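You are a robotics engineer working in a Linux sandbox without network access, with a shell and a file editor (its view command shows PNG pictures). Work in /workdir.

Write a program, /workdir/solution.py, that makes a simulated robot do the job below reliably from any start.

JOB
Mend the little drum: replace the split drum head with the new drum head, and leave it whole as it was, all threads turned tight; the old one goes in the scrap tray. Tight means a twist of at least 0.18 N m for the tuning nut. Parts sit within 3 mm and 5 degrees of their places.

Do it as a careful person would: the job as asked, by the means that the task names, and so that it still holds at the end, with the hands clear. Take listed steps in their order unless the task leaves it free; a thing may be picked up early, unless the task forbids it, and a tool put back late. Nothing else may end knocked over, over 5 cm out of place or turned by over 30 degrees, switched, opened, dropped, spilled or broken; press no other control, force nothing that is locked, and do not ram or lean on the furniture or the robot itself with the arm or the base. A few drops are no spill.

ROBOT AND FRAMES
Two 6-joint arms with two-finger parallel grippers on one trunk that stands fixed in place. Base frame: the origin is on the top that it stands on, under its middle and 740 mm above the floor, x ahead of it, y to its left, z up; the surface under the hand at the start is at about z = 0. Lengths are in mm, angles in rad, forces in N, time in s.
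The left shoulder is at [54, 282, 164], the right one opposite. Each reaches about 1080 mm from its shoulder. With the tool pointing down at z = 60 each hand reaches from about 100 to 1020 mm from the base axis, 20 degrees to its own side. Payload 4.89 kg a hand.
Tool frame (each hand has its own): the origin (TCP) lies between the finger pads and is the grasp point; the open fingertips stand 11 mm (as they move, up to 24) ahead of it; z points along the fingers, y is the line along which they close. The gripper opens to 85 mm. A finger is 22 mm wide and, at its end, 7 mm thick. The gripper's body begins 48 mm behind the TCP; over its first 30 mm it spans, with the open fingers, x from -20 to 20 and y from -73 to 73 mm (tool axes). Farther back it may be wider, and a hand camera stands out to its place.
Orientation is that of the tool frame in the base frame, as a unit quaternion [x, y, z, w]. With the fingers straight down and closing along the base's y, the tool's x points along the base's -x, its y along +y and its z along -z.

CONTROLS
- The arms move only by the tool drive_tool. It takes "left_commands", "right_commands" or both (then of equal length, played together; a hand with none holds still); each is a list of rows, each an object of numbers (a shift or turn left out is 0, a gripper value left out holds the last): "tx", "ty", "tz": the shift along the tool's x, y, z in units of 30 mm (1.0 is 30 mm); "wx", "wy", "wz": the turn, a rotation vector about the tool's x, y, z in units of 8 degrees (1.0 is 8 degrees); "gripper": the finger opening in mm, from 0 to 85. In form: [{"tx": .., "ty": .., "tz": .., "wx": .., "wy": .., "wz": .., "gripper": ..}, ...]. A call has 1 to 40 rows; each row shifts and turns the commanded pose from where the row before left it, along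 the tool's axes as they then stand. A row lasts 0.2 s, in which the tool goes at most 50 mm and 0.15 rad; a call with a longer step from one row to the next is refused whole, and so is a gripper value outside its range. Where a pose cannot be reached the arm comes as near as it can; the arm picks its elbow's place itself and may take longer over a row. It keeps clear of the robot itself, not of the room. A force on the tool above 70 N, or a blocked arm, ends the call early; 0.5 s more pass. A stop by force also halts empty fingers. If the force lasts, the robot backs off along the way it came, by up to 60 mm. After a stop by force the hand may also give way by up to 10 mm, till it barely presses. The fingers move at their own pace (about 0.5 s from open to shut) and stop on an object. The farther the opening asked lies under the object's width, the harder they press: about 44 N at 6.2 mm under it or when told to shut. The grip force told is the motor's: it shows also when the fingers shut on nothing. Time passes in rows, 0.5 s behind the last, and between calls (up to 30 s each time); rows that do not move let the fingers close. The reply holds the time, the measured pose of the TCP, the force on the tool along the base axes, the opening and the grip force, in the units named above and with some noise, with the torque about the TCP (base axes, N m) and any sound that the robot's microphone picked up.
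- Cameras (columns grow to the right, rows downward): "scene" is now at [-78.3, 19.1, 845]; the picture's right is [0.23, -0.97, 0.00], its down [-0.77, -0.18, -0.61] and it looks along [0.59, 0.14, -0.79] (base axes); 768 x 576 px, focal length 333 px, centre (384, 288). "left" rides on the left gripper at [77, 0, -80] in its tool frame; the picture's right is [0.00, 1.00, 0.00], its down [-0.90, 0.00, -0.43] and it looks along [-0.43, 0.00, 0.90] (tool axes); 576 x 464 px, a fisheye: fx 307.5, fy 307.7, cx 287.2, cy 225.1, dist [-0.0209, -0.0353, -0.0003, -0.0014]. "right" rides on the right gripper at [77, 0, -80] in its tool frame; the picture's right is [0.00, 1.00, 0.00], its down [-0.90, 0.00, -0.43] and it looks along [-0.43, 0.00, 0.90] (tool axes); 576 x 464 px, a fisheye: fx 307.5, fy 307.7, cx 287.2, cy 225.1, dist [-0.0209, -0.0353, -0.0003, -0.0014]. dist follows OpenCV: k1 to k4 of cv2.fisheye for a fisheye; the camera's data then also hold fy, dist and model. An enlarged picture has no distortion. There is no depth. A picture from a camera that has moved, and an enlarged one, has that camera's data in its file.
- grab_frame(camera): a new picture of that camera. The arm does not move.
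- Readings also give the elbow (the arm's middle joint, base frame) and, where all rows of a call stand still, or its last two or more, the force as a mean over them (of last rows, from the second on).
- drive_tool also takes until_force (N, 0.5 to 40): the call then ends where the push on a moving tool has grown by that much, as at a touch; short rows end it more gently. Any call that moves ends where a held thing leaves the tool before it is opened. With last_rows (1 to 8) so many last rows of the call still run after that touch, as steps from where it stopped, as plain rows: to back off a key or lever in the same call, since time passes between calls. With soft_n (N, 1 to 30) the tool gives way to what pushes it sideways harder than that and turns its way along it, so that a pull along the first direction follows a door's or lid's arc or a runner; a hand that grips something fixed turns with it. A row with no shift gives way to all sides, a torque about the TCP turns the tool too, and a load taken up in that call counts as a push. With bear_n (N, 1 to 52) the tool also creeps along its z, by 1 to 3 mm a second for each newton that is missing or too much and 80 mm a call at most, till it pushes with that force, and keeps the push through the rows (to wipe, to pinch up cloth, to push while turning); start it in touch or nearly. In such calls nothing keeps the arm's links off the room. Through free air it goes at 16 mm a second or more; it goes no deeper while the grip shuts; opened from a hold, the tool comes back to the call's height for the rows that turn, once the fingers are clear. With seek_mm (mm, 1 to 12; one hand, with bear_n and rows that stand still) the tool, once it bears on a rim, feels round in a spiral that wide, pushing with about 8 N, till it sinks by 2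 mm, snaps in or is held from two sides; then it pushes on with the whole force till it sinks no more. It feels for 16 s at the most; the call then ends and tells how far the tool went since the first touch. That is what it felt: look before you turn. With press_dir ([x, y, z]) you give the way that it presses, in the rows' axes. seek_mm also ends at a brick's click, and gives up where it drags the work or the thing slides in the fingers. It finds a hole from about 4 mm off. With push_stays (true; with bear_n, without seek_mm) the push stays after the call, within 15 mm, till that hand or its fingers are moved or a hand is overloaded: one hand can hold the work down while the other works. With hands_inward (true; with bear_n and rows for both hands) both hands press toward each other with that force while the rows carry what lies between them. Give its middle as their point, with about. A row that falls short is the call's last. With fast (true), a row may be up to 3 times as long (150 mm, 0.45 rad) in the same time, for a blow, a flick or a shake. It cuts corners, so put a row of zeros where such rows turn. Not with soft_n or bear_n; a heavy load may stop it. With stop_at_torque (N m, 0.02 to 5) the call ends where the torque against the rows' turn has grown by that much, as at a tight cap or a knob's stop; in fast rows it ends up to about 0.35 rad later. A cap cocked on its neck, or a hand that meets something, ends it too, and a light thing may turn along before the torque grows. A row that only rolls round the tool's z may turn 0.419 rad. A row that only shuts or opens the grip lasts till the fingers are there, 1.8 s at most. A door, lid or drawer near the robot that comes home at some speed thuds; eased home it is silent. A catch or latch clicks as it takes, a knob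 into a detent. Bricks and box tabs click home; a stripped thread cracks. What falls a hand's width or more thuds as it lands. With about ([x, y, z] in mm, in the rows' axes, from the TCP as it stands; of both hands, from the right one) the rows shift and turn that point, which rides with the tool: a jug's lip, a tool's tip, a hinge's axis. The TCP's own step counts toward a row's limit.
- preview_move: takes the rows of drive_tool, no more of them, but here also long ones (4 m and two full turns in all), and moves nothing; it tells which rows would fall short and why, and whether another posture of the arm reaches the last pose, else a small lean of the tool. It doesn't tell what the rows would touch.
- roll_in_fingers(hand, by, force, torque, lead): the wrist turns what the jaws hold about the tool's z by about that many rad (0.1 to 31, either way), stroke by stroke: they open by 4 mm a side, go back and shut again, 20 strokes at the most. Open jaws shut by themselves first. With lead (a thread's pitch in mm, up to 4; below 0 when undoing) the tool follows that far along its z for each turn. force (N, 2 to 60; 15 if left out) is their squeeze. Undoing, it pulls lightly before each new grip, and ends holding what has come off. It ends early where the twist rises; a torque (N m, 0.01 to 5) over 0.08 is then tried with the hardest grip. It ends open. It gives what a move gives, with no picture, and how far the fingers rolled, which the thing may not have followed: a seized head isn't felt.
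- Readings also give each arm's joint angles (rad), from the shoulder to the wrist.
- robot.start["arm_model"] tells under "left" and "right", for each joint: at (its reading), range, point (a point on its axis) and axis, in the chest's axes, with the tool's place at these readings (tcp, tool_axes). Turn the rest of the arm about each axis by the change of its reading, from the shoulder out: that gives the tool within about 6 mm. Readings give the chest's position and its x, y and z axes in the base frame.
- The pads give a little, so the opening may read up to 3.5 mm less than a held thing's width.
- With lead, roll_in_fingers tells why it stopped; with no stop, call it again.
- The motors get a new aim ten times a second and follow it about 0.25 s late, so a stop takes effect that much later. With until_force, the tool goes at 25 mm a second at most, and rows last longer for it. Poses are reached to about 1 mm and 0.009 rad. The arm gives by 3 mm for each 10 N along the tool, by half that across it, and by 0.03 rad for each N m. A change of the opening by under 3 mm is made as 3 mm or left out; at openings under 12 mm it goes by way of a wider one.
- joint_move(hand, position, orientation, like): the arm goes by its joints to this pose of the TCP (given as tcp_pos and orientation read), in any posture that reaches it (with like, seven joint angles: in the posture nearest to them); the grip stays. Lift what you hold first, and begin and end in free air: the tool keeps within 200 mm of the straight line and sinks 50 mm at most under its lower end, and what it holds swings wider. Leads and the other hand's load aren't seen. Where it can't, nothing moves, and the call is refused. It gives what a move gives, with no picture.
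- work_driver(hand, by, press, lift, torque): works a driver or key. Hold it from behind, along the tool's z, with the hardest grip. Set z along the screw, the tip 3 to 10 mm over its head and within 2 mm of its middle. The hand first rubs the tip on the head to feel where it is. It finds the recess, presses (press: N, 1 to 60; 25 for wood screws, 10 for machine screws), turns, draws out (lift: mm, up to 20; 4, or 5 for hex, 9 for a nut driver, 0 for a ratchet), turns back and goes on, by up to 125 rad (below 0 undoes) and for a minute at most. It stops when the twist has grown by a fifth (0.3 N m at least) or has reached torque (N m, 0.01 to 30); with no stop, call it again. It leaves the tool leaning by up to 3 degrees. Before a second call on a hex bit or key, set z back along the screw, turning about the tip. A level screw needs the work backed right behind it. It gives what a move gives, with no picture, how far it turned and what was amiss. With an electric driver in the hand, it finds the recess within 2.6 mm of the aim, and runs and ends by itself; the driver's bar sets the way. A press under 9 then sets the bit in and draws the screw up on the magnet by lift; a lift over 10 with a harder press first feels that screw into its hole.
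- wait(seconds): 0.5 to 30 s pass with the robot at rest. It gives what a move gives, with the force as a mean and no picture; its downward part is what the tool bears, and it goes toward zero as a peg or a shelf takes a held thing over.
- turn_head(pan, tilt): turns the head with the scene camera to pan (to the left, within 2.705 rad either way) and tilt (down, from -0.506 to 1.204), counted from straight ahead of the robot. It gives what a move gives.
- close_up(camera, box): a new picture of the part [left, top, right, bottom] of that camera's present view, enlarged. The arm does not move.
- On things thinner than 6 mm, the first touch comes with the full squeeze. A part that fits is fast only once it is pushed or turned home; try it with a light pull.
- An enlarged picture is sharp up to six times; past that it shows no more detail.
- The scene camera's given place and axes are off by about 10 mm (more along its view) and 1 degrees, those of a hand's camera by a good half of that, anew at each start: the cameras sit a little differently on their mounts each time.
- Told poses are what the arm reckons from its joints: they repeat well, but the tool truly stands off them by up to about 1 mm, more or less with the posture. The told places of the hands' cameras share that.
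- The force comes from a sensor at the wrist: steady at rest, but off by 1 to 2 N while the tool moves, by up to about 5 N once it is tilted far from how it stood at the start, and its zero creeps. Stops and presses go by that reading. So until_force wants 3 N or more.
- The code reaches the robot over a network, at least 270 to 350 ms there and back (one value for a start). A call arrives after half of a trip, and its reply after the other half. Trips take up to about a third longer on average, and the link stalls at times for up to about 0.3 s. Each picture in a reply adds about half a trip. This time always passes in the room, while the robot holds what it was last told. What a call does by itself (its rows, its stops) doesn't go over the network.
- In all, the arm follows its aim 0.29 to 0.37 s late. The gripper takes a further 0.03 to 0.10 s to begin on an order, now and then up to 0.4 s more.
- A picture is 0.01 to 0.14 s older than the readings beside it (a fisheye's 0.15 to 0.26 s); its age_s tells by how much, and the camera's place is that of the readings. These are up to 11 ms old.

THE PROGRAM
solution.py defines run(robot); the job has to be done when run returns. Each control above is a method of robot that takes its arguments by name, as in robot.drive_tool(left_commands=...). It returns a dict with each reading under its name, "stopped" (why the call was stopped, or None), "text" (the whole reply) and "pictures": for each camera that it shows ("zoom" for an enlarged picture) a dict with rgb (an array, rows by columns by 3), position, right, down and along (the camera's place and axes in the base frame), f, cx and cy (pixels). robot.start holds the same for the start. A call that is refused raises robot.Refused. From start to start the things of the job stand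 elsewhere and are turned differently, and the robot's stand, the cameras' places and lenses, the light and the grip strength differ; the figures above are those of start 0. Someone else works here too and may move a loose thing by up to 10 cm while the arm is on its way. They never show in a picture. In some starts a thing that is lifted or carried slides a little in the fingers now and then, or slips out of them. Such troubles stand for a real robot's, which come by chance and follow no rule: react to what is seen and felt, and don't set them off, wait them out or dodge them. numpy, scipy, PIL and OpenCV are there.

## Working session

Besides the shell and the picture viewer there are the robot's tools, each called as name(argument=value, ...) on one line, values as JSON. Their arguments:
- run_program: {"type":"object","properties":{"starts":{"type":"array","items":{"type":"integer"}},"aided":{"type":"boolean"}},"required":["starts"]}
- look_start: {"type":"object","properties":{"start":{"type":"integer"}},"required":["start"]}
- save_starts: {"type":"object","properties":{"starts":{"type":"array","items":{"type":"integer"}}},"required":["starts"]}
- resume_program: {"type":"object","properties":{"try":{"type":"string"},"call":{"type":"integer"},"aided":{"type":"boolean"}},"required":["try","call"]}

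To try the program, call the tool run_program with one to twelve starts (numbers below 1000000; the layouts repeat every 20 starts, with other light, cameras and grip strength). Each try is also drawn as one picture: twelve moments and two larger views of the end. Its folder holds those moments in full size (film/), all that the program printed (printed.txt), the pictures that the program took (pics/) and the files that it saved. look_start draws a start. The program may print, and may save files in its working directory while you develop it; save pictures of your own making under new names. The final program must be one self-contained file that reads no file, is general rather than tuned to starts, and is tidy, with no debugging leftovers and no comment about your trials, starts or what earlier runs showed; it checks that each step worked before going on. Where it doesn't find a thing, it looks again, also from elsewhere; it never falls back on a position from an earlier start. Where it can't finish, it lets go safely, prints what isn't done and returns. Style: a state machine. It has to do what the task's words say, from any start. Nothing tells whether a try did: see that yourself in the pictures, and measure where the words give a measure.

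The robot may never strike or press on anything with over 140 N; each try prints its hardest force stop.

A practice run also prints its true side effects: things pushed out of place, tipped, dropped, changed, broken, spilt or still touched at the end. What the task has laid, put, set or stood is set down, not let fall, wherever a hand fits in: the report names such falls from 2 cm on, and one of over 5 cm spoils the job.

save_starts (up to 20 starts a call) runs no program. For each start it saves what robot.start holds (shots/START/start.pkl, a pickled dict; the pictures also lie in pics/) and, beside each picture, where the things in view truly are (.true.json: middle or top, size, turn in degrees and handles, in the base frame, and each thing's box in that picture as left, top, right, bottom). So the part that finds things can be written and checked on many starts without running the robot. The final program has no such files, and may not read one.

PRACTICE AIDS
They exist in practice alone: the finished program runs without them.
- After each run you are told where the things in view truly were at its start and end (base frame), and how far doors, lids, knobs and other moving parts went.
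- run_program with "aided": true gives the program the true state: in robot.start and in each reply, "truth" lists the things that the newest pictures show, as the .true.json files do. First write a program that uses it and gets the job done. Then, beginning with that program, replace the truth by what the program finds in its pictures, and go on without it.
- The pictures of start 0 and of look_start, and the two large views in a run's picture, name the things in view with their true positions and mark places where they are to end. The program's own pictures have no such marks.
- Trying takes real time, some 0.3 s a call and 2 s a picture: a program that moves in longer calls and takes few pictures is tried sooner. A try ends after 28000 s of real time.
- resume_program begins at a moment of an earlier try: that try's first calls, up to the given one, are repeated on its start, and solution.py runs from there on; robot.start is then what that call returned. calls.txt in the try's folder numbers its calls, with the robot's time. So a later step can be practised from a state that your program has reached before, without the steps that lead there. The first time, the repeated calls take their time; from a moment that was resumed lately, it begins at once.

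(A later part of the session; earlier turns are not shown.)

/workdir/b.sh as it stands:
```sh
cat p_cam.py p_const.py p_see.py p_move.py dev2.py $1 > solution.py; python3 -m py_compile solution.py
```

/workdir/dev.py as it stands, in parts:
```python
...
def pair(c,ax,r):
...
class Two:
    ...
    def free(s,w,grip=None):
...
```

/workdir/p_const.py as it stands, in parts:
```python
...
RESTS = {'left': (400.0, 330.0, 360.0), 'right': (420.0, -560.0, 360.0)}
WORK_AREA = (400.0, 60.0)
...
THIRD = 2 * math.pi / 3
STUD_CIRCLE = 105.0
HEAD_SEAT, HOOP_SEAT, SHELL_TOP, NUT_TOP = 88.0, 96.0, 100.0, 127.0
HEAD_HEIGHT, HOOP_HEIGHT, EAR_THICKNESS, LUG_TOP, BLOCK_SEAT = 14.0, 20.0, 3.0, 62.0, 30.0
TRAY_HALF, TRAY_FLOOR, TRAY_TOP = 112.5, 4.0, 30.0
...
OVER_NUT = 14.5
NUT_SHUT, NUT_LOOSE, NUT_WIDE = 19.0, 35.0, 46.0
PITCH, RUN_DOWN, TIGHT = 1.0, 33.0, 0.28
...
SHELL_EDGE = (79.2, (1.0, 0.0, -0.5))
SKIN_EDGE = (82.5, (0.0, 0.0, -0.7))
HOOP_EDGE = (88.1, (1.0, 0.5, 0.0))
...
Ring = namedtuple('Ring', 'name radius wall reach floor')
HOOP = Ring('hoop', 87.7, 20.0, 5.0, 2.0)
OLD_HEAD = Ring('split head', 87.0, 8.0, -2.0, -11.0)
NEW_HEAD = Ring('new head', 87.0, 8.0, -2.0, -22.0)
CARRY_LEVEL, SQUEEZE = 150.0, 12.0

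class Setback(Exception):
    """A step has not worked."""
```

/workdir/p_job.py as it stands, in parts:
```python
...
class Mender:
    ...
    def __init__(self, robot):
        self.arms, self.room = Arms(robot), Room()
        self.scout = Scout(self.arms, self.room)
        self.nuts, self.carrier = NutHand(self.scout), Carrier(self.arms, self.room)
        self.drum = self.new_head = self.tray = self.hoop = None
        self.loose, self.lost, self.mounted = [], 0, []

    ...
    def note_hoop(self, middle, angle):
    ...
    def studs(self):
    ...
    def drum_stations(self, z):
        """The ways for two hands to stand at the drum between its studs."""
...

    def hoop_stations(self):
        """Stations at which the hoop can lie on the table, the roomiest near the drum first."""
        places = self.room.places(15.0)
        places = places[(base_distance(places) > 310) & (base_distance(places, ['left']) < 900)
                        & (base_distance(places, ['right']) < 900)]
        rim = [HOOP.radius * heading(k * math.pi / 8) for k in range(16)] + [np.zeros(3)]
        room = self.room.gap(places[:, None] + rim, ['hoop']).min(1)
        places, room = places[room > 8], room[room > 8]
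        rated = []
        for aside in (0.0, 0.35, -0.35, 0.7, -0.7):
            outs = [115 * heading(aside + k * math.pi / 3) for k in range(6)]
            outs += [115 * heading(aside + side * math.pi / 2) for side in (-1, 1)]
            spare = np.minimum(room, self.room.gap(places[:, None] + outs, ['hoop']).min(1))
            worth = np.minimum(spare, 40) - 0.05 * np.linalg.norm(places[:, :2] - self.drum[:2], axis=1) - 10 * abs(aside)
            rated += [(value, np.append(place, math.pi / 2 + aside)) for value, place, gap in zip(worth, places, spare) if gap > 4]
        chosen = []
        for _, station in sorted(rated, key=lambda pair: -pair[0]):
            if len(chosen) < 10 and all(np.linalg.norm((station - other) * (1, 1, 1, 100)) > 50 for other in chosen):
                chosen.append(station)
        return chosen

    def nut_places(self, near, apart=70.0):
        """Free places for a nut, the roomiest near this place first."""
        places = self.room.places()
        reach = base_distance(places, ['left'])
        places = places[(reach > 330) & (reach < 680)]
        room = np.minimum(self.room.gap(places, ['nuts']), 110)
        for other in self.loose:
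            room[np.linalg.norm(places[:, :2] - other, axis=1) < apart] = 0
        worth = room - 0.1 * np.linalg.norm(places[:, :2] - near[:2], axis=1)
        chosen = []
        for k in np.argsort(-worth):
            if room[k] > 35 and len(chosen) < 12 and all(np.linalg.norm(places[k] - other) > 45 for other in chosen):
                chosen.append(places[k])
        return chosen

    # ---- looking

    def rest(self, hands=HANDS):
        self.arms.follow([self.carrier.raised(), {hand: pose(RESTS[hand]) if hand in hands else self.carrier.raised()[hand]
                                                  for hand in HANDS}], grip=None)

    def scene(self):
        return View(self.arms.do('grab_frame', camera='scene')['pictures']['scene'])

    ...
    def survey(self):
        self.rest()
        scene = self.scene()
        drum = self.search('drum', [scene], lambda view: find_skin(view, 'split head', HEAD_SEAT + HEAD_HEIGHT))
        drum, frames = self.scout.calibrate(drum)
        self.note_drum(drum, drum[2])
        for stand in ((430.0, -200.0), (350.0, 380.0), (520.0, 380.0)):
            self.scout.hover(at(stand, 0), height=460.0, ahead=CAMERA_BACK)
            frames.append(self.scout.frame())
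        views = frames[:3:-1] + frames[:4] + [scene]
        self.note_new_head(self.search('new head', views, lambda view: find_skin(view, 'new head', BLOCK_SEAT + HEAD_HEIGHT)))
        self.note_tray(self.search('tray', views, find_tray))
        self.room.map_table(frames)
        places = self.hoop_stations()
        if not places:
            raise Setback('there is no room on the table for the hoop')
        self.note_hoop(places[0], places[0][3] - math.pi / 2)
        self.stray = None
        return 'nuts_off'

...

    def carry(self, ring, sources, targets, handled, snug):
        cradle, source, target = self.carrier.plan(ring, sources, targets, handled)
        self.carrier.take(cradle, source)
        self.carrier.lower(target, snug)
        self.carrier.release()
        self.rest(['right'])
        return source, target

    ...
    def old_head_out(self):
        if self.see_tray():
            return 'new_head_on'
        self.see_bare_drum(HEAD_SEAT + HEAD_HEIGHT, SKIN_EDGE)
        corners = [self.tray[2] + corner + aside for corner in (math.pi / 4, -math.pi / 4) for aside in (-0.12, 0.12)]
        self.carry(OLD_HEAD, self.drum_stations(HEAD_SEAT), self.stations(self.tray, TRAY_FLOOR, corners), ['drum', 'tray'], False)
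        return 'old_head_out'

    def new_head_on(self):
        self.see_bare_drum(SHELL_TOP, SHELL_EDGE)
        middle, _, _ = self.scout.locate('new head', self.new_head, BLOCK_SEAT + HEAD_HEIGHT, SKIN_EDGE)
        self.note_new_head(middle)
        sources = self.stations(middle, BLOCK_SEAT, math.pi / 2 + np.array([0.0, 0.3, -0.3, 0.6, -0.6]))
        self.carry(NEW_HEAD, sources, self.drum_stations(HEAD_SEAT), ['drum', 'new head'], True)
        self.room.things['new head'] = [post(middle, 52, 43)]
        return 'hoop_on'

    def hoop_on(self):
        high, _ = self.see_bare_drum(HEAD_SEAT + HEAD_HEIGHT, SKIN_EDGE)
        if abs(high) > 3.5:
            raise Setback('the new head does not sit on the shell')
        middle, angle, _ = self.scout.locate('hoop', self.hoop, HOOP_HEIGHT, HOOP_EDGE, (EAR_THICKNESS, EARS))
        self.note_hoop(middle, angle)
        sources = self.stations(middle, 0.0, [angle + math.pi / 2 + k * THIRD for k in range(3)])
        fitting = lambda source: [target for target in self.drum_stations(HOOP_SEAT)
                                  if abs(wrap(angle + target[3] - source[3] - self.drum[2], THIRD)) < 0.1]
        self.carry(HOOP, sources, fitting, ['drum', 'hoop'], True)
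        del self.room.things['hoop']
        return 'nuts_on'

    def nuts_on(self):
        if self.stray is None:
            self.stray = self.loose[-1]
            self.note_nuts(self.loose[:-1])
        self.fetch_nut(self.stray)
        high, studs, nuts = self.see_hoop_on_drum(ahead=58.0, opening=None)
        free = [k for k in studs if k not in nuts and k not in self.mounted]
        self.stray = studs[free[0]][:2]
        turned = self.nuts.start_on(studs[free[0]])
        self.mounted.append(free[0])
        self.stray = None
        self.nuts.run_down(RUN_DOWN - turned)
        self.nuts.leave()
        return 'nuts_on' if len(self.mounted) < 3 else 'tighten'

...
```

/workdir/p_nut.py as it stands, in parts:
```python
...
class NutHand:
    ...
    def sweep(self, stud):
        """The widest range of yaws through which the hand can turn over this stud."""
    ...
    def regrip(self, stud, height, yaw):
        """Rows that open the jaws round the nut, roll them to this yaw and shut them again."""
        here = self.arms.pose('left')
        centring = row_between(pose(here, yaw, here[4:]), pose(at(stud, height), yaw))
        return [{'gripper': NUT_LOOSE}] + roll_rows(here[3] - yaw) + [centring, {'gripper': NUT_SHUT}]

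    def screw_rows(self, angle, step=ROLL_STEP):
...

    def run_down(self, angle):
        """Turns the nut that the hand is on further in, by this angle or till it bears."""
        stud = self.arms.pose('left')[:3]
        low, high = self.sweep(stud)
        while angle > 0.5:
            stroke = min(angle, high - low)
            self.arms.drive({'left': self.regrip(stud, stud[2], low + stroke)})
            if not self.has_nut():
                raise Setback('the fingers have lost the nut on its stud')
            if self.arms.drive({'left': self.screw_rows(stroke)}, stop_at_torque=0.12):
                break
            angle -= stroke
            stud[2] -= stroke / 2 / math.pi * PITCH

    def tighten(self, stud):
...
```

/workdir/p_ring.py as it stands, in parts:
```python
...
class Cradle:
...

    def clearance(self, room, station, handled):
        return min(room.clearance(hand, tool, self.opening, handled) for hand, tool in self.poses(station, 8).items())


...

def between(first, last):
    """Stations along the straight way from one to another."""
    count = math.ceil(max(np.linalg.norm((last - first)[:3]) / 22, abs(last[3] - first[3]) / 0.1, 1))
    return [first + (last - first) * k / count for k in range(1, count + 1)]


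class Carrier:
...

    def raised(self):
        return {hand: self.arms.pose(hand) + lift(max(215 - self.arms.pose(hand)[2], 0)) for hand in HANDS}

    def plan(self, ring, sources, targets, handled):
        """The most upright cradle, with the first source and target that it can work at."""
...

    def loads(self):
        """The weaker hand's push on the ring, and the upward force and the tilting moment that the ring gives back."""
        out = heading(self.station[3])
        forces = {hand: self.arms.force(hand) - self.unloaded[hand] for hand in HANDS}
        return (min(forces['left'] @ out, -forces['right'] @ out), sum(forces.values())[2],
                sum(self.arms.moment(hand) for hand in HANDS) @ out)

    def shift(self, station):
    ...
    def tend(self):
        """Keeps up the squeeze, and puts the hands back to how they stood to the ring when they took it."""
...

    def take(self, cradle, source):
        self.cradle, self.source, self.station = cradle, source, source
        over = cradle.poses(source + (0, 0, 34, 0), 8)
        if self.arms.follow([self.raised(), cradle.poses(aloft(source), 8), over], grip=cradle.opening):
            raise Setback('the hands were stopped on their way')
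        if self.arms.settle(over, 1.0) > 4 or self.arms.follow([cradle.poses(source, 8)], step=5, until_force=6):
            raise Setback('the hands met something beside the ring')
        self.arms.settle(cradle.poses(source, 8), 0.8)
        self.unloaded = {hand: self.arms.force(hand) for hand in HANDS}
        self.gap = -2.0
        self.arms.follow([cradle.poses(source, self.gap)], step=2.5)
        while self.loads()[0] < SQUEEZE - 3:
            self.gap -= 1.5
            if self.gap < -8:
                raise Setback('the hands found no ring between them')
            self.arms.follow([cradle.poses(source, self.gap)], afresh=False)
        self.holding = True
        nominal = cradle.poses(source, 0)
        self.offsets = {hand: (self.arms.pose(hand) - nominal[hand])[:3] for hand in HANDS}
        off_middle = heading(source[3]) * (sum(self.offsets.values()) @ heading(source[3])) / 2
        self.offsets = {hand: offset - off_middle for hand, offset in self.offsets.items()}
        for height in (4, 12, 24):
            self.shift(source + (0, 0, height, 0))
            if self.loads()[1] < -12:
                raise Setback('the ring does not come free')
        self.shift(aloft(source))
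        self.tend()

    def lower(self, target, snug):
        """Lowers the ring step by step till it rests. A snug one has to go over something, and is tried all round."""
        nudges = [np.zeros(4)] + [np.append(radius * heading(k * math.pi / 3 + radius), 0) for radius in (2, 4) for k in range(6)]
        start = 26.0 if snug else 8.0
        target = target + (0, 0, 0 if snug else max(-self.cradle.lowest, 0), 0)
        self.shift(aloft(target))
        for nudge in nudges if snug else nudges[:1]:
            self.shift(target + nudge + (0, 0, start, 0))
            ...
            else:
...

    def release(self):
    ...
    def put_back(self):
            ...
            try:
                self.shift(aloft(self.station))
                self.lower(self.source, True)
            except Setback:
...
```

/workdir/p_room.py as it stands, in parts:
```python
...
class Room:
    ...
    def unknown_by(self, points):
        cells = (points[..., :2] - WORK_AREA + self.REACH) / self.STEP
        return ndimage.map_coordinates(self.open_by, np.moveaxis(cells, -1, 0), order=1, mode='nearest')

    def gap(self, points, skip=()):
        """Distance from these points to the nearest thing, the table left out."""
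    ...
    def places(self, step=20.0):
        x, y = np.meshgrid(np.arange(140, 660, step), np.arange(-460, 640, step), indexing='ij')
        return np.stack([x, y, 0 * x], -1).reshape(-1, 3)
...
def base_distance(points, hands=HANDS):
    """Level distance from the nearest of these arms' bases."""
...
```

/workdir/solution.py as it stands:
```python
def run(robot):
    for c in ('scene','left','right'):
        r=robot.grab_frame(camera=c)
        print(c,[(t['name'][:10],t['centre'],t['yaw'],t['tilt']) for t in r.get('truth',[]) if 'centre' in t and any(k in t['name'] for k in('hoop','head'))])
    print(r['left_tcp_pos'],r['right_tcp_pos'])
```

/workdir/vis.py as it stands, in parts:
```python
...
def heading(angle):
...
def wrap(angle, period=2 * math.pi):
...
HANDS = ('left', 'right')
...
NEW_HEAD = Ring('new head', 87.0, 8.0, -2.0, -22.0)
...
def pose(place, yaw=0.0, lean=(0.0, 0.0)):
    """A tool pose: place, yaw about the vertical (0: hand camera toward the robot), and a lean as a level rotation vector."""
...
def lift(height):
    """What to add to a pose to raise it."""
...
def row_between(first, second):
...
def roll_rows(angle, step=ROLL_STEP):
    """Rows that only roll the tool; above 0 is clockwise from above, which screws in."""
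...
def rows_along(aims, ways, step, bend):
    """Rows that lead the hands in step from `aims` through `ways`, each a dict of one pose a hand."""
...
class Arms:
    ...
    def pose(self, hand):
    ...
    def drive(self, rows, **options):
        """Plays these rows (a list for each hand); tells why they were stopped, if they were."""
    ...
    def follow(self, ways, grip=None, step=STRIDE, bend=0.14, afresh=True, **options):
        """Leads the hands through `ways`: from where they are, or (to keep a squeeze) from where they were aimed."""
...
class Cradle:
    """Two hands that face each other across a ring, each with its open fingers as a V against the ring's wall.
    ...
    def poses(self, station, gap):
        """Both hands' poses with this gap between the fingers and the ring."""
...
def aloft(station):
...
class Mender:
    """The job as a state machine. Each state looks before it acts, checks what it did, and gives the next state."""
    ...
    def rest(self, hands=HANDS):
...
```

```bash
cd /workdir; python3 lg.py 016_start5 204 222; python3 lg.py 016_start19 161 179; python3 lg.py 016_start3 156 172;  python3 lg.py 016_start3 199 213; python3 lg.py 016_start11 137 157;  python3 lg.py 016_start11 65 76
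```

```text
204 carry>rest c 394.1 -185.4 286.6 dz-143.5 d751.6 sq -0 -1 side 0 0 up -0.3 -0.4 Mo 0.04 Ms 0.06 -0.12 
##### hoop_on 204
206 hover>travel l 370.1 92.3 305.0 -0.00 F 0.4 -0.1 0.0 M 0.01 0.06 -0.03 w 85.2 
207 close_up new drum[334, 91, 95]y162t0
 = locate [([333.41, 91.29, 101.73]), (0.71), '']
208 unreachable {'left': ([ 417., -415., 223., 0.])}
209 unreachable {'left': ([ 417., -415., 223., 0.])}
210 unreachable {'left': ([ 403. , -443.98, 223. , -0.9 ])}
211 unreachable {'left': ([ 403. , -443.98, 223. , -0.9 ])}
212 unreachable {'left': ([ 403. , -386.02, 223. , 0.9 ])}
213 unreachable {'left': ([ 403. , -386.02, 223. , 0.9 ])}
214 unreachable {'left': ([ 371.59, -451.03, 223. , -1.8 ])}
215 unreachable {'left': ([ 371.59, -451.03, 223. , -1.8 ])}
217 hover>travel l 370.6 -379.5 223.4 1.80 F -0.3 0.7 0.6 M -0.09 -0.07 0.00 w 85.2 
 = locate [([ 379.73, -415.06, 20.4 ]), (-1.05), '']
219 unreachable {'left': ([ 299.66, -368.97, 26.59, -0.52]), 'right': ([ 459.81, -461.15, 26.59, 2.62])}
220 unreachable {'left': ([ 294.93, -373.57, 30.71, -0.52]), 'right': ([ 458.21, -467.54, 30.71, 2.62])}
!!!!! setback the hands find no way to carry the hoop
221 let_go>rest c 411.3 -115.1 360.0 dz-0.3 d890.2 sq 0 -1 side 0 0 up 0.2 -0.6 Mo 0.03 Ms 0.03 -0.18 
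##### hoop_on 221
161 close_up split dr[353, -132, 11]y-128t0
 = see_tray True
##### new_head_on 161
163 hover>travel l 262.6 137.6 302.6 0.00 F -0.5 -0.1 0.2 M 0.04 -0.07 0.02 w 84.9 
 = locate [([227.17, 136.33, 99.62]), (0.4), '']
166 hover>travel l 307.0 396.0 247.9 -0.00 F -0.4 -0.5 -0.2 M 0.07 -0.06 0.02 w 84.9 
 = locate [([259.52, 397.16, 43.8 ]), 0.0, '']
168 unreachable {'left': ([311.28, 472.82, 49.59, -2.17]), 'right': ([207.76, 321.5 , 49.59, 0.97])}
171 unreachable {'left': ([195.26, 224.39, 103.7 , -1.17]), 'right': ([268.69, 52.38, 103.7 , 1.97])}
174 unreachable {'left': ([195.59, 224.52, 101.1 , -1.17]), 'right': ([269.01, 52.53, 101.1 , 1.97])}
177 unreachable {'left': ([194.46, 223.95, 96.63, -1.17]), 'right': ([267.82, 52.1 , 96.63, 1.97])}
!!!!! setback the hands find no way to carry the new head
178 let_go>rest c 410.7 -114.8 360.1 dz0.2 d890.7 sq 0 -1 side -1 1 up -0.5 0.1 Mo -0.01 Ms -0.03 -0.11 
##### new_head_on 178
156 close_up split dr[352, -131, 11]y9t0
 = see_tray True
##### new_head_on 156
158 hover>travel l 350.4 159.8 303.4 -0.00 F 0.2 -0.6 1.2 M 0.06 0.02 0.00 w 85.1 
 = locate [([313.85, 160.98, 99.6 ]), (0.63), '']
161 hover>travel l 341.0 448.2 247.9 0.01 F 0.2 -0.5 0.5 M 0.04 0.02 0.02 w 85.1 
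 = locate [([304.81, 448.21, 43.49]), 0.0, '']
163 unreachable {'left': ([331.9 , 535.79, 49.59, -1.87]), 'right': ([277.72, 360.64, 49.59, 1.27])}
164 unreachable {'left': ([356.57, 523.87, 49.59, -2.17]), 'right': ([253.04, 372.55, 49.59, 0.97])}
167 unreachable {'left': ([262.7 , 239.45, 103.7 , -0.94]), 'right': ([373.41, 88.7 , 103.7 , 2.2 ])}
168 unreachable {'left': ([282.51, 539.19, 43.1 , -1.27]), 'right': ([337.77, 360.53, 43.1 , 1.87])}
 = plan [0.55, ([304.81, 448.21, 30. , 0.97]), ([313.85, 160.98, 88. , 2.2 ])]
172 carry>take c 309.4 445.1 78.0 dz-0.5 d211.0 sq -0 1 side -1 0 up 0.3 2.4 Mo -0.31 Ms 0.00 0.06 
199 carry>rest c 337.4 -155.3 287.9 dz-146.4 d825.9 sq 1 0 side -1 0 up 0.4 0.7 Mo -0.08 Ms -0.11 0.08 
##### hoop_on 199
201 hover>travel l 350.6 160.0 305.5 -0.00 F -0.1 0.5 0.3 M -0.10 0.01 0.00 w 84.7 
202 close_up new drum[315, 162, 95]y-120t0
 = locate [([314.29, 162.27, 101.97]), (0.64), '']
203 unreachable {'left': ([ 417., -400., 223., 0.])}
204 unreachable {'left': ([ 417., -400., 223., 0.])}
205 unreachable {'left': ([ 403. , -428.98, 223. , -0.9 ])}
206 unreachable {'left': ([ 403. , -428.98, 223. , -0.9 ])}
208 hover>travel l 403.5 -369.9 223.0 0.90 F -0.4 0.0 0.8 M -0.02 -0.05 0.00 w 84.7 
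 = locate [([ 380.71, -400.8 , 20.79]), (-1.04), '']
 = plan [0.0, ([ 380.71, -400.8 , 0. , 1.57]), ([314.29, 162.27, 96. , 1.16])]
213 carry>take c 380.5 -400.5 60.4 dz-1.3 d207.2 sq -0 1 side -0 0 up 0.6 1.0 Mo 0.04 Ms 0.03 0.11 
137 carry>rest c 414.2 -173.0 287.6 dz-145.6 d774.6 sq 1 0 side -0 -1 up -0.7 -0.3 Mo -0.16 Ms -0.09 0.05 
##### old_head_out 137
139 hover>travel l 438.8 -228.2 287.7 0.00 F -0.1 0.7 -0.2 M -0.09 -0.02 -0.01 w 85.1 
140 close_up drum hoo[424, 111, 10]y-89t0
 = see_tray False
142 hover>travel l 208.2 67.5 306.2 0.00 F -0.1 0.8 -0.3 M -0.09 -0.04 -0.01 w 85.1 
145 hover>travel l 209.3 68.5 305.3 0.00 F -0.3 0.3 -0.1 M -0.03 -0.06 -0.01 w 85.1 
148 hover>travel l 185.7 33.3 305.3 -1.20 F 0.0 0.5 -0.6 M -0.05 0.00 -0.01 w 85.1 
151 hover>travel l 185.0 103.7 305.1 1.20 F -0.4 0.3 -0.3 M -0.03 -0.07 -0.01 w 85.1 
 = locate [([170.18, 66.97, 106.57]), (-0.13), '']
 = plan [0.0, ([170.18, 66.97, 88. , 1.44]), ([ 400. , -229.5 , 4. , 2.24])]
156 carry>take c 170.1 66.7 141.3 dz1.8 d207.7 sq 0 1 side -1 -0 up 0.0 -0.1 Mo -0.12 Ms -0.03 0.10 
157 take>settle c 170.3 66.4 141.2 dz-0.1 d208.1 sq 1 0 side -0 -0 up 0.2 0.0 Mo -0.07 Ms -0.05 0.05 
65 unscrew>pulls_off l 141.9 162.8 163.9 2.14 F -0.3 -0.2 -0.9 M 0.03 -0.04 -0.03 w 25.7 
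66 unreachable {'left': ([ 160. , -220. , 42.5, 0. ])}
67 unreachable {'left': ([ 160. , -220. , 42.5, 0. ])}
68 unreachable {'left': ([ 160. , -220. , 42.5 , -1.57])}
69 unreachable {'left': ([ 160. , -220. , 42.5 , -1.57])}
70 unreachable {'left': ([ 160. , -220. , 42.5 , 1.57])}
71 unreachable {'left': ([ 160. , -220. , 42.5 , 1.57])}
72 unreachable {'left': ([ 160. , -220. , 42.5 , 3.14])}
73 unreachable {'left': ([ 160. , -220. , 42.5 , 3.14])}
75 put>travel l 521.2 378.9 56.6 -0.01 F -0.1 0.2 -0.8 M -0.03 -0.02 -0.01 w 25.7 
76 set_down>put l 519.9 379.5 43.6 -0.01 F 0.1 0.6 0.1 M -0.06 -0.02 -0.01 w 25.7 ST 7 (left hand): the force on the tool changed 
```

```bash
cd /workdir; grep "= plan" runs/016_start19/log.txt | cut -c1-150; cat > x1.py <<'E'
def run(robot):
    m=Mender(robot); m.rest(); A=m.arms; out=open('prev.txt','w')
    def why(ways):
        rows = rows_along({hand: A.pose(hand) for hand in HANDS}, ways, 400.0, 1.0)
        try: r=robot.preview_move(**{h+'_commands':c for h,c in rows.items()})
        except robot.Refused as e: return 'REFUSED '+str(e)
        return r['text'] if 'fall short' in r['text'] else 'ok'
    for name,xy,z in (('drum',(227,136),88.),('new',(259.5,397),30.)):
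        for lean in (0,0.42,0.6,-0.42):
            c=Cradle(NEW_HEAD,lean)
            for d in (0.4,0.7,0.92,1.15,1.57,1.75,1.97,2.2):
                st=np.array([*xy,z,d])
                print(name,lean,d,why([c.poses(aloft(st),8),c.poses(st,8),c.poses(st,-4)]).replace('\n',' | '),file=out)
    out.close()
E
python3 build.py dev extra=x1.py
```

```text
   = plan [0.0, array([228.15, 135.99,  96.  ,   1.97]), array([ 380.  , -400.  ,    0.  ,    1.57])]
   = plan [0.0, array([225.98, 137.81,  88.  ,   1.96]), array([ 352.  , -130.5 ,    4.  ,    0.91])]
```

run_program(starts=[19], aided=true)

```text
start 19: the program ran to its end; ended at 27 s after 66 calls; force stops 0; side effects: none; picture: runs/018_start19/film.png
truly, at the start (base frame, mm): drum shell middle [242.0, 138.0, 58.0], turned -72.0 degrees; new drum head middle [259.0, 397.0, 37.0], turned 159.0 degrees; drum hoop middle [243.0, 138.0, 106.0], turned -72.0 degrees; tuning nut middle [330.0, 167.0, 113.0], turned -72.0 degrees; tuning nut middle [152.0, 204.0, 113.0], turned -72.0 degrees; tuning nut middle [209.0, 31.0, 113.0], turned -72.0 degrees; split drum head middle [230.0, 134.0, 95.0], turned -72.0 degrees; scrap top [350.0, -130.0, 4.0], turned -90.0 degrees; drum leaflet middle [629.0, 105.0, 133.0], turned -95.0 degrees; scrap tray middle [350.0, -130.0, 15.0], turned -90.0 degrees; stock box middle [710.0, 550.0, 28.0], turned -89.0 degrees
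truly, at the end (base frame, mm): drum shell middle [242.0, 138.0, 58.0], turned -72.0 degrees; new drum head middle [259.0, 397.0, 37.0], turned 159.0 degrees; drum hoop middle [243.0, 138.0, 106.0], turned -72.0 degrees; tuning nut middle [330.0, 167.0, 113.0], turned -72.0 degrees; tuning nut middle [152.0, 204.0, 113.0], turned -72.0 degrees; tuning nut middle [209.0, 31.0, 113.0], turned -72.0 degrees; split drum head middle [230.0, 134.0, 95.0], turned -72.0 degrees; scrap top [350.0, -130.0, 4.0], turned -90.0 degrees; drum leaflet middle [629.0, 105.0, 133.0], turned -95.0 degrees
```

```bash
cd /workdir; f=$(ls -d runs/*_start19 | tail -1); grep -v " ok$" $f/prev.txt | head -3 | cut -c1-900; cut -c1-20 $f/prev.txt | awk '{printf "%s %s %s %s; ", $1,$2,$3,$4}'
```

```text
drum 0.42 2.2 left hand would fall short: row 4 (row 4: the arm would meet the robot's body; short by 5.0 mm and 0.0 rad; another posture of the arm reaches the last pose)
drum 0.6 2.2 left hand would fall short: row 4 (row 4: the arm would meet the robot's body; short by 12.0 mm and 0.0 rad; another posture of the arm reaches the last pose)
drum -0.42 0.92 left hand would fall short: row 4, 5 (row 4: the arm would meet the robot's body; short by 17.0 mm and 0.0 rad; no clear posture reaches the last pose from here; it does with the tool turned by [0.157, 0.209, 0.0] rad about the base axes)
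drum 0 0.4 ok; drum 0 0.7 ok; drum 0 0.92 ok; drum 0 1.15 ok; drum 0 1.57 ok; drum 0 1.75 ok; drum 0 1.97 ok; drum 0 2.2 ok; drum 0.42 0.4 ok; drum 0.42 0.7 ok; drum 0.42 0.92 ok; drum 0.42 1.15 ok; drum 0.42 1.57 ok; drum 0.42 1.75 ok; drum 0.42 1.97 ok; drum 0.42 2.2 left; drum 0.6 0.4 ok; drum 0.6 0.7 ok; drum 0.6 0.92 ok; drum 0.6 1.15 ok; drum 0.6 1.57 ok; drum 0.6 1.75 ok; drum 0.6 1.97 ok; drum 0.6 2.2 left; drum -0.42 0.4 ok; drum -0.42 0.7 ok; drum -0.42 0.92 left; drum -0.42 1.15 left; drum -0.42 1.57 left; drum -0.42 1.75 left; drum -0.42 1.97 ok; drum -0.42 2.2 ok; new 0 0.4 left; new 0 0.7 left; new 0 0.92 left; new 0 1.15 left; new 0 1.57 left; new 0 1.75 left; new 0 1.97 left; new 0 2.2 left; new 0.42 0.4 left; new 0.42 0.7 left; new 0.42 0.92 left; new 0.42 1.15 left; new 0.42 1.57 left; new 0.42 1.75 left; new 0.42 1.97 ok; new 0.42 2.2 ok; new 0.6 0.4 left; new 0.6 0.7 left; new 0.6 0.92 left; new 0.6 1.15 left; new 0.6 1.57 left; new 0.6 1.75 ok; new 0.6 1.97 ok; new 0.6 2.2 right; new -0.42 0.4 left; new -0.42 0.7 left; new -0.42 0.92 left; new -0.42 1.15 left; new -0.42 1.57 left; new -0.42 1.75 left; new -0.42 1.97 left; new -0.42 2.2 left; 
```

```bash
cd /workdir; grep -v " ok$" runs/018_start19/prev.txt | grep "^new" | sed -e 's/hand would fall short//g' -e 's/another posture of the arm reaches the last pose/OTHER/' -e 's/no clear posture reaches the last pose from here/NONE/' -e 's/the arm would meet the robot.s body/BODY/' | cut -c1-210
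```

```text
new 0 0.4 left : row 3, 4, 5 (row 3: the arm would meet the other arm; short by 38.0 mm and 0.454 rad; OTHER) | right : row 3 (row 3: the arm would meet the other arm; short by 166.0 mm and 0.07 rad; NONE)
new 0 0.7 left : row 3, 4, 5 (row 3: the arm would meet the other arm; short by 41.0 mm and 0.419 rad; OTHER) | right : row 3 (row 3: the arm would meet the other arm; short by 157.0 mm and 0.122 rad; NONE; it 
new 0 0.92 left : row 3 (row 3: the arm would meet the other arm; short by 31.0 mm and 0.262 rad; OTHER) | right : row 3 (row 3: the arm would meet the other arm; short by 139.0 mm and 0.14 rad; NONE; it does w
new 0 1.15 left : row 3 (row 3: the arm would meet the other arm; short by 33.0 mm and 0.244 rad; OTHER) | right : row 3 (row 3: the arm would meet the other arm; short by 109.0 mm and 0.14 rad; another posture
new 0 1.57 left : row 4, 5 (row 4: BODY; short by 11.0 mm and 0.0 rad; NONE; it does with the tool turned by [0.0, 0.262, 0.0] rad about the base axes) | right : row 3, 4, 5 (row 3: the arm would meet the other
new 0 1.75 left : row 4, 5 (row 4: BODY; short by 114.0 mm and 0.0 rad; NONE; it does with the tool turned by [-0.052, 0.262, 0.0] rad about the base axes) | right : row 3, 4, 5 (row 3: the arm would meet the o
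new 0 1.97 left : row 3, 4 (row 3: BODY; short by 66.0 mm and 0.244 rad; NONE; it does with the tool turned by [-0.105, 0.244, 0.0] rad about the base axes) | right : row 3, 4 (row 3: the arm would meet the oth
new 0 2.2 left : row 3, 4, 5 (row 3: BODY; short by 105.0 mm and 0.314 rad; NONE; it does with the tool turned by [-0.314, 0.419, 0.0] rad about the base axes)
new 0.42 0.4 left : row 3 (row 3: the arm would meet the other arm; short by 19.0 mm and 0.244 rad; OTHER) | right : row 3 (row 3: the arm would meet the other arm; short by 82.0 mm and 0.052 rad; NONE)
new 0.42 0.7 left : row 3 (row 3: the arm would meet the other arm; short by 20.0 mm and 0.209 rad; OTHER) | right : row 3 (row 3: the arm would meet the other arm; short by 105.0 mm and 0.087 rad; NONE; it doe
new 0.42 0.92 left : row 3 (row 3: the arm would meet the other arm; short by 23.0 mm and 0.209 rad; OTHER) | right : row 3 (row 3: the arm would meet the other arm; short by 89.0 mm and 0.105 rad; another post
new 0.42 1.15 left : row 3, 4 (row 3: the arm would meet the other arm; short by 13.0 mm and 0.105 rad; OTHER) | right : row 3 (row 3: the arm would meet the other arm; short by 70.0 mm and 0.087 rad; another p
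new 0.42 1.57 left : row 3, 4 (row 3: the arm would meet the other arm; short by 6.0 mm and 0.035 rad; OTHER) | right : row 3, 4 (row 3: the arm would meet the other arm; short by 28.0 mm and 0.052 rad; another
new 0.42 1.75 left : row 4 (row 4: the arm would meet the other arm; short by 96.0 mm and 0.0 rad; OTHER) | right : row 3, 4 (row 3: the arm would meet the other arm; short by 5.0 mm and 0.017 rad; another post
new 0.6 0.4 left : row 4 (row 4: the arm would meet the other arm; short by 109.0 mm and 0.0 rad; OTHER) | right : row 3, 4 (row 3: the arm would meet the other arm; short by 59.0 mm and 0.052 rad; NONE; it doe
new 0.6 0.7 left : row 3, 4 (row 3: the arm would meet the other arm; short by 6.0 mm and 0.052 rad; OTHER) | right : row 3 (row 3: the arm would meet the other arm; short by 77.0 mm and 0.087 rad; another post
new 0.6 0.92 left : row 3, 4 (row 3: the arm would meet the other arm; short by 17.0 mm and 0.14 rad; OTHER) | right : row 3 (row 3: the arm would meet the other arm; short by 71.0 mm and 0.087 rad; another pos
new 0.6 1.15 left : row 3, 4 (row 3: the arm would meet the other arm; short by 13.0 mm and 0.105 rad; OTHER) | right : row 3 (row 3: the arm would meet the other arm; short by 52.0 mm and 0.087 rad; another po
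new 0.6 1.57 left : row 4 (row 4: the arm would meet the other arm; short by 71.0 mm and 0.0 rad; OTHER) | right : row 3, 4 (row 3: the arm would meet the other arm; short by 11.0 mm and 0.017 rad; another post
new 0.6 2.2 right : row 3, 4 (row 3: joint 3 at its end (1 is at the shoulder); short by 26.0 mm and 0.07 rad; OTHER)
new -0.42 0.4 left : row 3, 4, 5 (row 3: joint 6 at its end (1 is at the shoulder); short by 40.0 mm and 0.489 rad; OTHER) | right : row 3, 4, 5 (row 3: the arm would meet the other arm; short by 221.0 mm and 0
new -0.42 0.7 left : row 3, 4, 5 (row 3: the arm would meet the other arm; short by 54.0 mm and 0.541 rad; OTHER) | right : row 3 (row 3: the arm would meet the other arm; short by 204.0 mm and 0.175 rad; NONE)
new -0.42 0.92 left : row 3, 4, 5 (row 3: the arm would meet the other arm; short by 66.0 mm and 0.576 rad; NONE; it does with the tool turned by [0.157, 0.209, 0.0] rad about the base axes) | right : row 3 (ro
new -0.42 1.15 left : row 3, 4, 5 (row 3: the arm would meet the other arm; short by 70.0 mm and 0.524 rad; NONE; it does with the tool turned by [-0.227, 0.105, -0.105] rad about the base axes) | right : row 3
new -0.42 1.57 left : row 2, 3, 4, 5 (row 2: BODY; short by 33.0 mm and 0.175 rad; NONE; it does with the tool turned by [0.0, 0.524, 0.0] rad about the base axes) | right : row 3 (row 3: the arm would meet the
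new -0.42 1.75 left : row 2, 3, 4, 5 (row 2: BODY; short by 37.0 mm and 0.175 rad; NONE; it does with the tool turned by [0.262, 0.419, 0.157] rad about the base axes) | right : row 3 (row 3: the arm would meet
new -0.42 1.97 left : row 2, 3, 4, 5 (row 2: BODY; short by 35.0 mm and 0.14 rad; NONE) | right : row 3, 4 (row 3: the arm would meet the other arm; short by 11.0 mm and 0.017 rad; OTHER)
new -0.42 2.2 left : row 2, 3, 4, 5 (row 2: BODY; short by 23.0 mm and 0.07 rad; NONE) | right : row 5 (row 5: the arm would meet the other arm; short by 9.0 mm and 0.0 rad; OTHER)
```

```bash
cd /workdir; python3 - <<'E'
import re
def sub(f,a,b,n=1):
    s=open(f).read(); assert s.count(a)>=1,(f,a); open(f,'w').write(s.replace(a,b) if n==0 else s.replace(a,b,n))
sub('p_const.py',"SKIN_EDGE = (82.5, (0.0, 0.0, -0.7))","HEAD_EDGE = (87.2, (1.0, 0.5, 0.0))")
sub('p_const.py',"HEAD_HEIGHT, HOOP_HEIGHT, EAR_THICKNESS, LUG_TOP, BLOCK_SEAT = 14.0, 20.0, 3.0, 62.0, 30.0",
 "HEAD_HEIGHT, HEAD_WALL, HOOP_HEIGHT, EAR_THICKNESS, LUG_TOP, BLOCK_SEAT = 14.0, 8.0, 20.0, 3.0, 62.0, 30.0")
sub('p_const.py',"87.0, 8.0,","87.0, HEAD_WALL,",0)
sub('p_const.py',"87.7, 20.0,","87.7, HOOP_HEIGHT,",0)
sub('p_job.py',"HEAD_SEAT + HEAD_HEIGHT, SKIN_EDGE","HEAD_SEAT + HEAD_WALL, HEAD_EDGE",0)
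sub('p_job.py',"BLOCK_SEAT + HEAD_HEIGHT, SKIN_EDGE","BLOCK_SEAT + HEAD_WALL, HEAD_EDGE",0)
sub('p_room.py',"""        cells = (points[..., :2] - WORK_AREA + self.REACH) / self.STEP
        return ndimage.map_coordinates(self.open_by, np.moveaxis(cells, -1, 0), order=1, mode='nearest')""",
"""        cells = (points[..., :2].reshape(-1, 2) - WORK_AREA + self.REACH) / self.STEP
        return ndimage.map_coordinates(self.open_by, cells.T, order=1, mode='nearest').reshape(points.shape[:-1])""")
sub('p_room.py',"np.arange(-460, 640, step)","np.arange(-520, 680, step)")

# nuts: regrip in two calls
sub('p_nut.py','''        """Rows that open the jaws round the nut, roll them to this yaw and shut them again."""
        here = self.arms.pose('left')
        centring = row_between(pose(here, yaw, here[4:]), pose(at(stud, height), yaw))
        return [{'gripper': NUT_LOOSE}] + roll_rows(here[3] - yaw) + [centring, {'gripper': NUT_SHUT}]
''','''        """Opens the jaws round the nut and rolls them to this yaw; gives the rows that centre and shut them again."""
        self.arms.drive({'left': [{'gripper': NUT_LOOSE}] + roll_rows(self.arms.pose('left')[3] - yaw)})
        return [row_between(self.arms.pose('left'), pose(at(stud, height), yaw)), {}, {'gripper': NUT_SHUT}]
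''')
sub('p_nut.py','''    def run_down(self, angle):
        """Turns the nut that the hand is on further in, by this angle or till it bears."""
        stud = self.arms.pose('left')[:3]
        low, high = self.sweep(stud)
        while angle > 0.5:
            stroke = min(angle, high - low)
            self.arms.drive({'left': self.regrip(stud, stud[2], low + stroke)})
''','''    def run_down(self, stud, angle):
        """Turns the nut that the hand is on further in, by this angle or till it bears."""
        low, high = self.sweep(stud)
        while angle > 0.5:
            stroke = min(angle, high - low)
            height = NUT_TOP + OVER_NUT + 0.7 + angle / 2 / math.pi * PITCH
            self.arms.drive({'left': self.regrip(stud, height, low + stroke)})
''')
sub('p_nut.py',"            angle -= stroke\n            stud[2] -= stroke / 2 / math.pi * PITCH\n","            angle -= stroke\n")
sub('p_job.py',"self.nuts.run_down(RUN_DOWN - turned)","self.nuts.run_down(studs[free[0]], RUN_DOWN - turned)")

s=open('p_ring.py').read()
a=s.index("    def raised(self):"); b=s.index("    def loads(self):")
s=s[:a]+'''    def plan(self, ring, sources, targets, handled, least=0.0):
        """The most upright cradle that both arms can bring from their rests to a source, and on to a target.

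        Gives it with the stations to come by and those to leave by; the source ends the first, the target the second."""
        for lean in LEANS:
            cradle = Cradle(ring, lean)
            starts, ends = ([station for station in stations if cradle.clearance(self.room, station, handled) > least]
                            for stations in (sources, targets))
            for source in starts if ends and cradle.overlap > 3.5 else ():
                coming = next((way for way in detours(source) if self.arms.reaches(cradle.ways(way))), None)
                for target in ends if coming else ():
                    for going in detours(target):
                        if self.arms.reaches(cradle.ways(coming, [aloft(source)] + going)):
                            return cradle, coming, going
        raise Setback(f'the hands find no way to carry the {ring.name}')

'''+s[b:]
s=s.replace('''    def clearance(self, room, station, handled):''','''    def ways(self, coming, going=()):
        """The poses of coming by these stations, closing on the ring, and going by those."""
        halves = [station for pair in zip(going, going[1:]) for station in (sum(pair) / 2, pair[1])]
        return [self.poses(station, 8) for station in coming] + [self.poses(station, -4) for station in coming[-1:] + halves]

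    def clearance(self, room, station, handled):''')
s=s.replace('''def between(first, last):''','''def detours(station):
    """Ways down to a station: straight, or by the middle of the table."""
    return [aloft(station), station], [aloft([*WORK_AREA, 0, station[3]]), aloft(station), station]


def between(first, last):''')
s=s.replace('''    def take(self, cradle, source):
        self.cradle, self.source, self.station = cradle, source, source
        over = cradle.poses(source + (0, 0, 34, 0), 8)
        if self.arms.follow([self.raised(), cradle.poses(aloft(source), 8), over], grip=cradle.opening):''','''    def convey(self, stations):
        """Carries the ring by these stations, in legs short enough for the hands to stay in step."""
        for station in stations:
            first = self.station
            count = math.ceil(np.linalg.norm((station - first)[:3]) / 160)
            for k in range(1, count + 1):
                self.shift(first + (station - first) * k / count)
                self.tend()

    def take(self, cradle, coming):
        source = coming[-1]
        self.cradle, self.source, self.station = cradle, source, source
        over = cradle.poses(source + (0, 0, 34, 0), 8)
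        if self.arms.follow([cradle.poses(station, 8) for station in coming[:-1]] + [over], grip=cradle.opening):''')
s=s.replace("        self.shift(aloft(target))\n        for nudge","        for nudge")
s=s.replace("                self.shift(aloft(self.station))\n","                self.convey([aloft(self.station), aloft(self.source)])\n")
open('p_ring.py','w').write(s)
sub('p_const.py',"CARRY_LEVEL, SQUEEZE = 150.0, 12.0","CARRY_LEVEL, SQUEEZE, LEANS = 150.0, 12.0, (0.0, 0.42, 0.55, -0.42, 0.75)")

s=open('p_job.py').read()
a=s.index("    def hoop_stations(self):"); b=s.index("    # ---- looking")
s=s[:a]+'''    def hoop_stations(self):
        """Stations at which the hoop can lie on the table, the roomiest near the drum first."""
        places = self.room.places(15.0)
        reaches = [base_distance(places, [hand]) for hand in HANDS]
        places = places[(np.min(reaches, 0) > 310) & (np.max(reaches, 0) < 940)]
        room = self.room.gap(places, ['hoop']) - HOOP.radius
        places, room = places[room > 8], room[room > 8]
        rated = []
        for aside in (0.0, 0.35, -0.35, 0.7, -0.7):
            ears = [(STUD_CIRCLE + 5) * heading(aside + k * math.pi / 3) for k in range(6)]
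            fingers = [118 * heading(aside + side * math.pi / 2 + more) for side in (-1, 1) for more in (-0.2, 0.2)]
            spare = np.minimum(room, self.room.gap(places[:, None] + (ears + fingers), ['hoop']).min(1) - 10)
            worth = np.minimum(spare, 35) - 0.03 * np.linalg.norm(places[:, :2] - self.drum[:2], axis=1) - 10 * abs(aside)
            rated += [(value, np.append(place, math.pi / 2 + aside)) for value, place, gap in zip(worth, places, spare) if gap > 2]
        chosen = []
        for _, station in sorted(rated, key=lambda pair: -pair[0]):
            if len(chosen) < 14 and all(np.linalg.norm((station - other) * (1, 1, 1, 100)) > 40 for other in chosen):
                chosen.append(station)
        return chosen

    def nut_places(self, near, apart=70.0):
        """Free places for a nut, the roomiest near this place first."""
        places = self.room.places()
        reach = base_distance(places, ['left'])
        places = places[(reach > 350) & (reach < 680) & (np.linalg.norm(places, axis=1) > 260)]
        room = np.minimum(self.room.gap(places, ['nuts']), 140)
        for other in self.loose:
            room[np.linalg.norm(places[:, :2] - other, axis=1) < apart] = 0
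        worth = room - 0.08 * np.linalg.norm(places[:, :2] - near[:2], axis=1)
        chosen = []
        for k in np.argsort(-worth):
            if room[k] > 35 and len(chosen) < 12 and all(np.linalg.norm(places[k] - other) > 45 for other in chosen):
                chosen.append(places[k])
        return chosen

'''+s[b:]
s=s.replace('''        self.arms.follow([self.carrier.raised(), {hand: pose(RESTS[hand]) if hand in hands else self.carrier.raised()[hand]
                                                  for hand in HANDS}], grip=None)''','''        raised = {hand: self.arms.pose(hand) + lift(max(215 - self.arms.pose(hand)[2], 0)) for hand in HANDS}
        self.arms.follow([raised, {**raised, **{hand: pose(RESTS[hand]) for hand in hands}}])''')
s=s.replace('''        places = self.hoop_stations()
        if not places:
            raise Setback('there is no room on the table for the hoop')
        self.note_hoop(places[0], places[0][3] - math.pi / 2)
        self.stray = None
''','''        self.rest()
        _, _, going = self.carrier.plan(HOOP, self.drum_stations(HOOP_SEAT), self.hoop_stations(), ['drum', 'hoop'], 3.0)
        self.note_hoop(going[-1], going[-1][3] - math.pi / 2)
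''')
s=s.replace("        self.loose, self.lost, self.mounted = [], 0, []","        self.loose, self.mounted, self.stray = [], [], None")
s=s.replace('''        cradle, source, target = self.carrier.plan(ring, sources, targets, handled)
        self.carrier.take(cradle, source)
        self.carrier.lower(target, snug)
        self.carrier.release()
        self.rest(['right'])
        return source, target''','''        self.rest()
        cradle, coming, going = self.carrier.plan(ring, sources, targets, handled, least)
        self.carrier.take(cradle, coming)
        self.carrier.convey(going[:-1])
        self.carrier.lower(going[-1], snug)
        self.carrier.release()
        self.rest(['right'])
        return coming[-1], going[-1]''').replace("def carry(self, ring, sources, targets, handled, snug):","def carry(self, ring, sources, targets, handled, snug, least=0.0):")
s=s.replace('''        fitting = lambda source: [target for target in self.drum_stations(HOOP_SEAT)
                                  if abs(wrap(angle + target[3] - source[3] - self.drum[2], THIRD)) < 0.1]
        self.carry(HOOP, sources, fitting, ['drum', 'hoop'], True)''','''        self.carry(HOOP, sources, self.drum_stations(HOOP_SEAT), ['drum', 'hoop'], True, -4.0)''')
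s=s.replace("for aside in (-0.12, 0.12)]","for aside in (0.0, -0.15, 0.15)]")
open('p_job.py','w').write(s)
E
grep -n "def stations" -B8 -A6 p_job.py
```

```text
49-    def studs(self):
50-        return stud_places(self.drum, NUT_TOP)
51-
52-    def drum_stations(self, z):
53-        """The ways for two hands to stand at the drum between its studs."""
54-        return self.stations(self.drum, z, [self.drum[2] + math.pi / 2 + k * THIRD for k in range(3)])
55-
56-    @staticmethod
57:    def stations(xy, z, directions):
58-        """Stations at a place, those with the hands most nearly side by side first."""
59-        asides = sorted((wrap(direction - math.pi / 2, math.pi) for direction in directions), key=abs)
60-        return [np.array([xy[0], xy[1], z, math.pi / 2 + aside]) for aside in asides if abs(aside) < 1.3]
61-
62-    def hoop_stations(self):
63-        """Stations at which the hoop can lie on the table, the roomiest near the drum first."""
```

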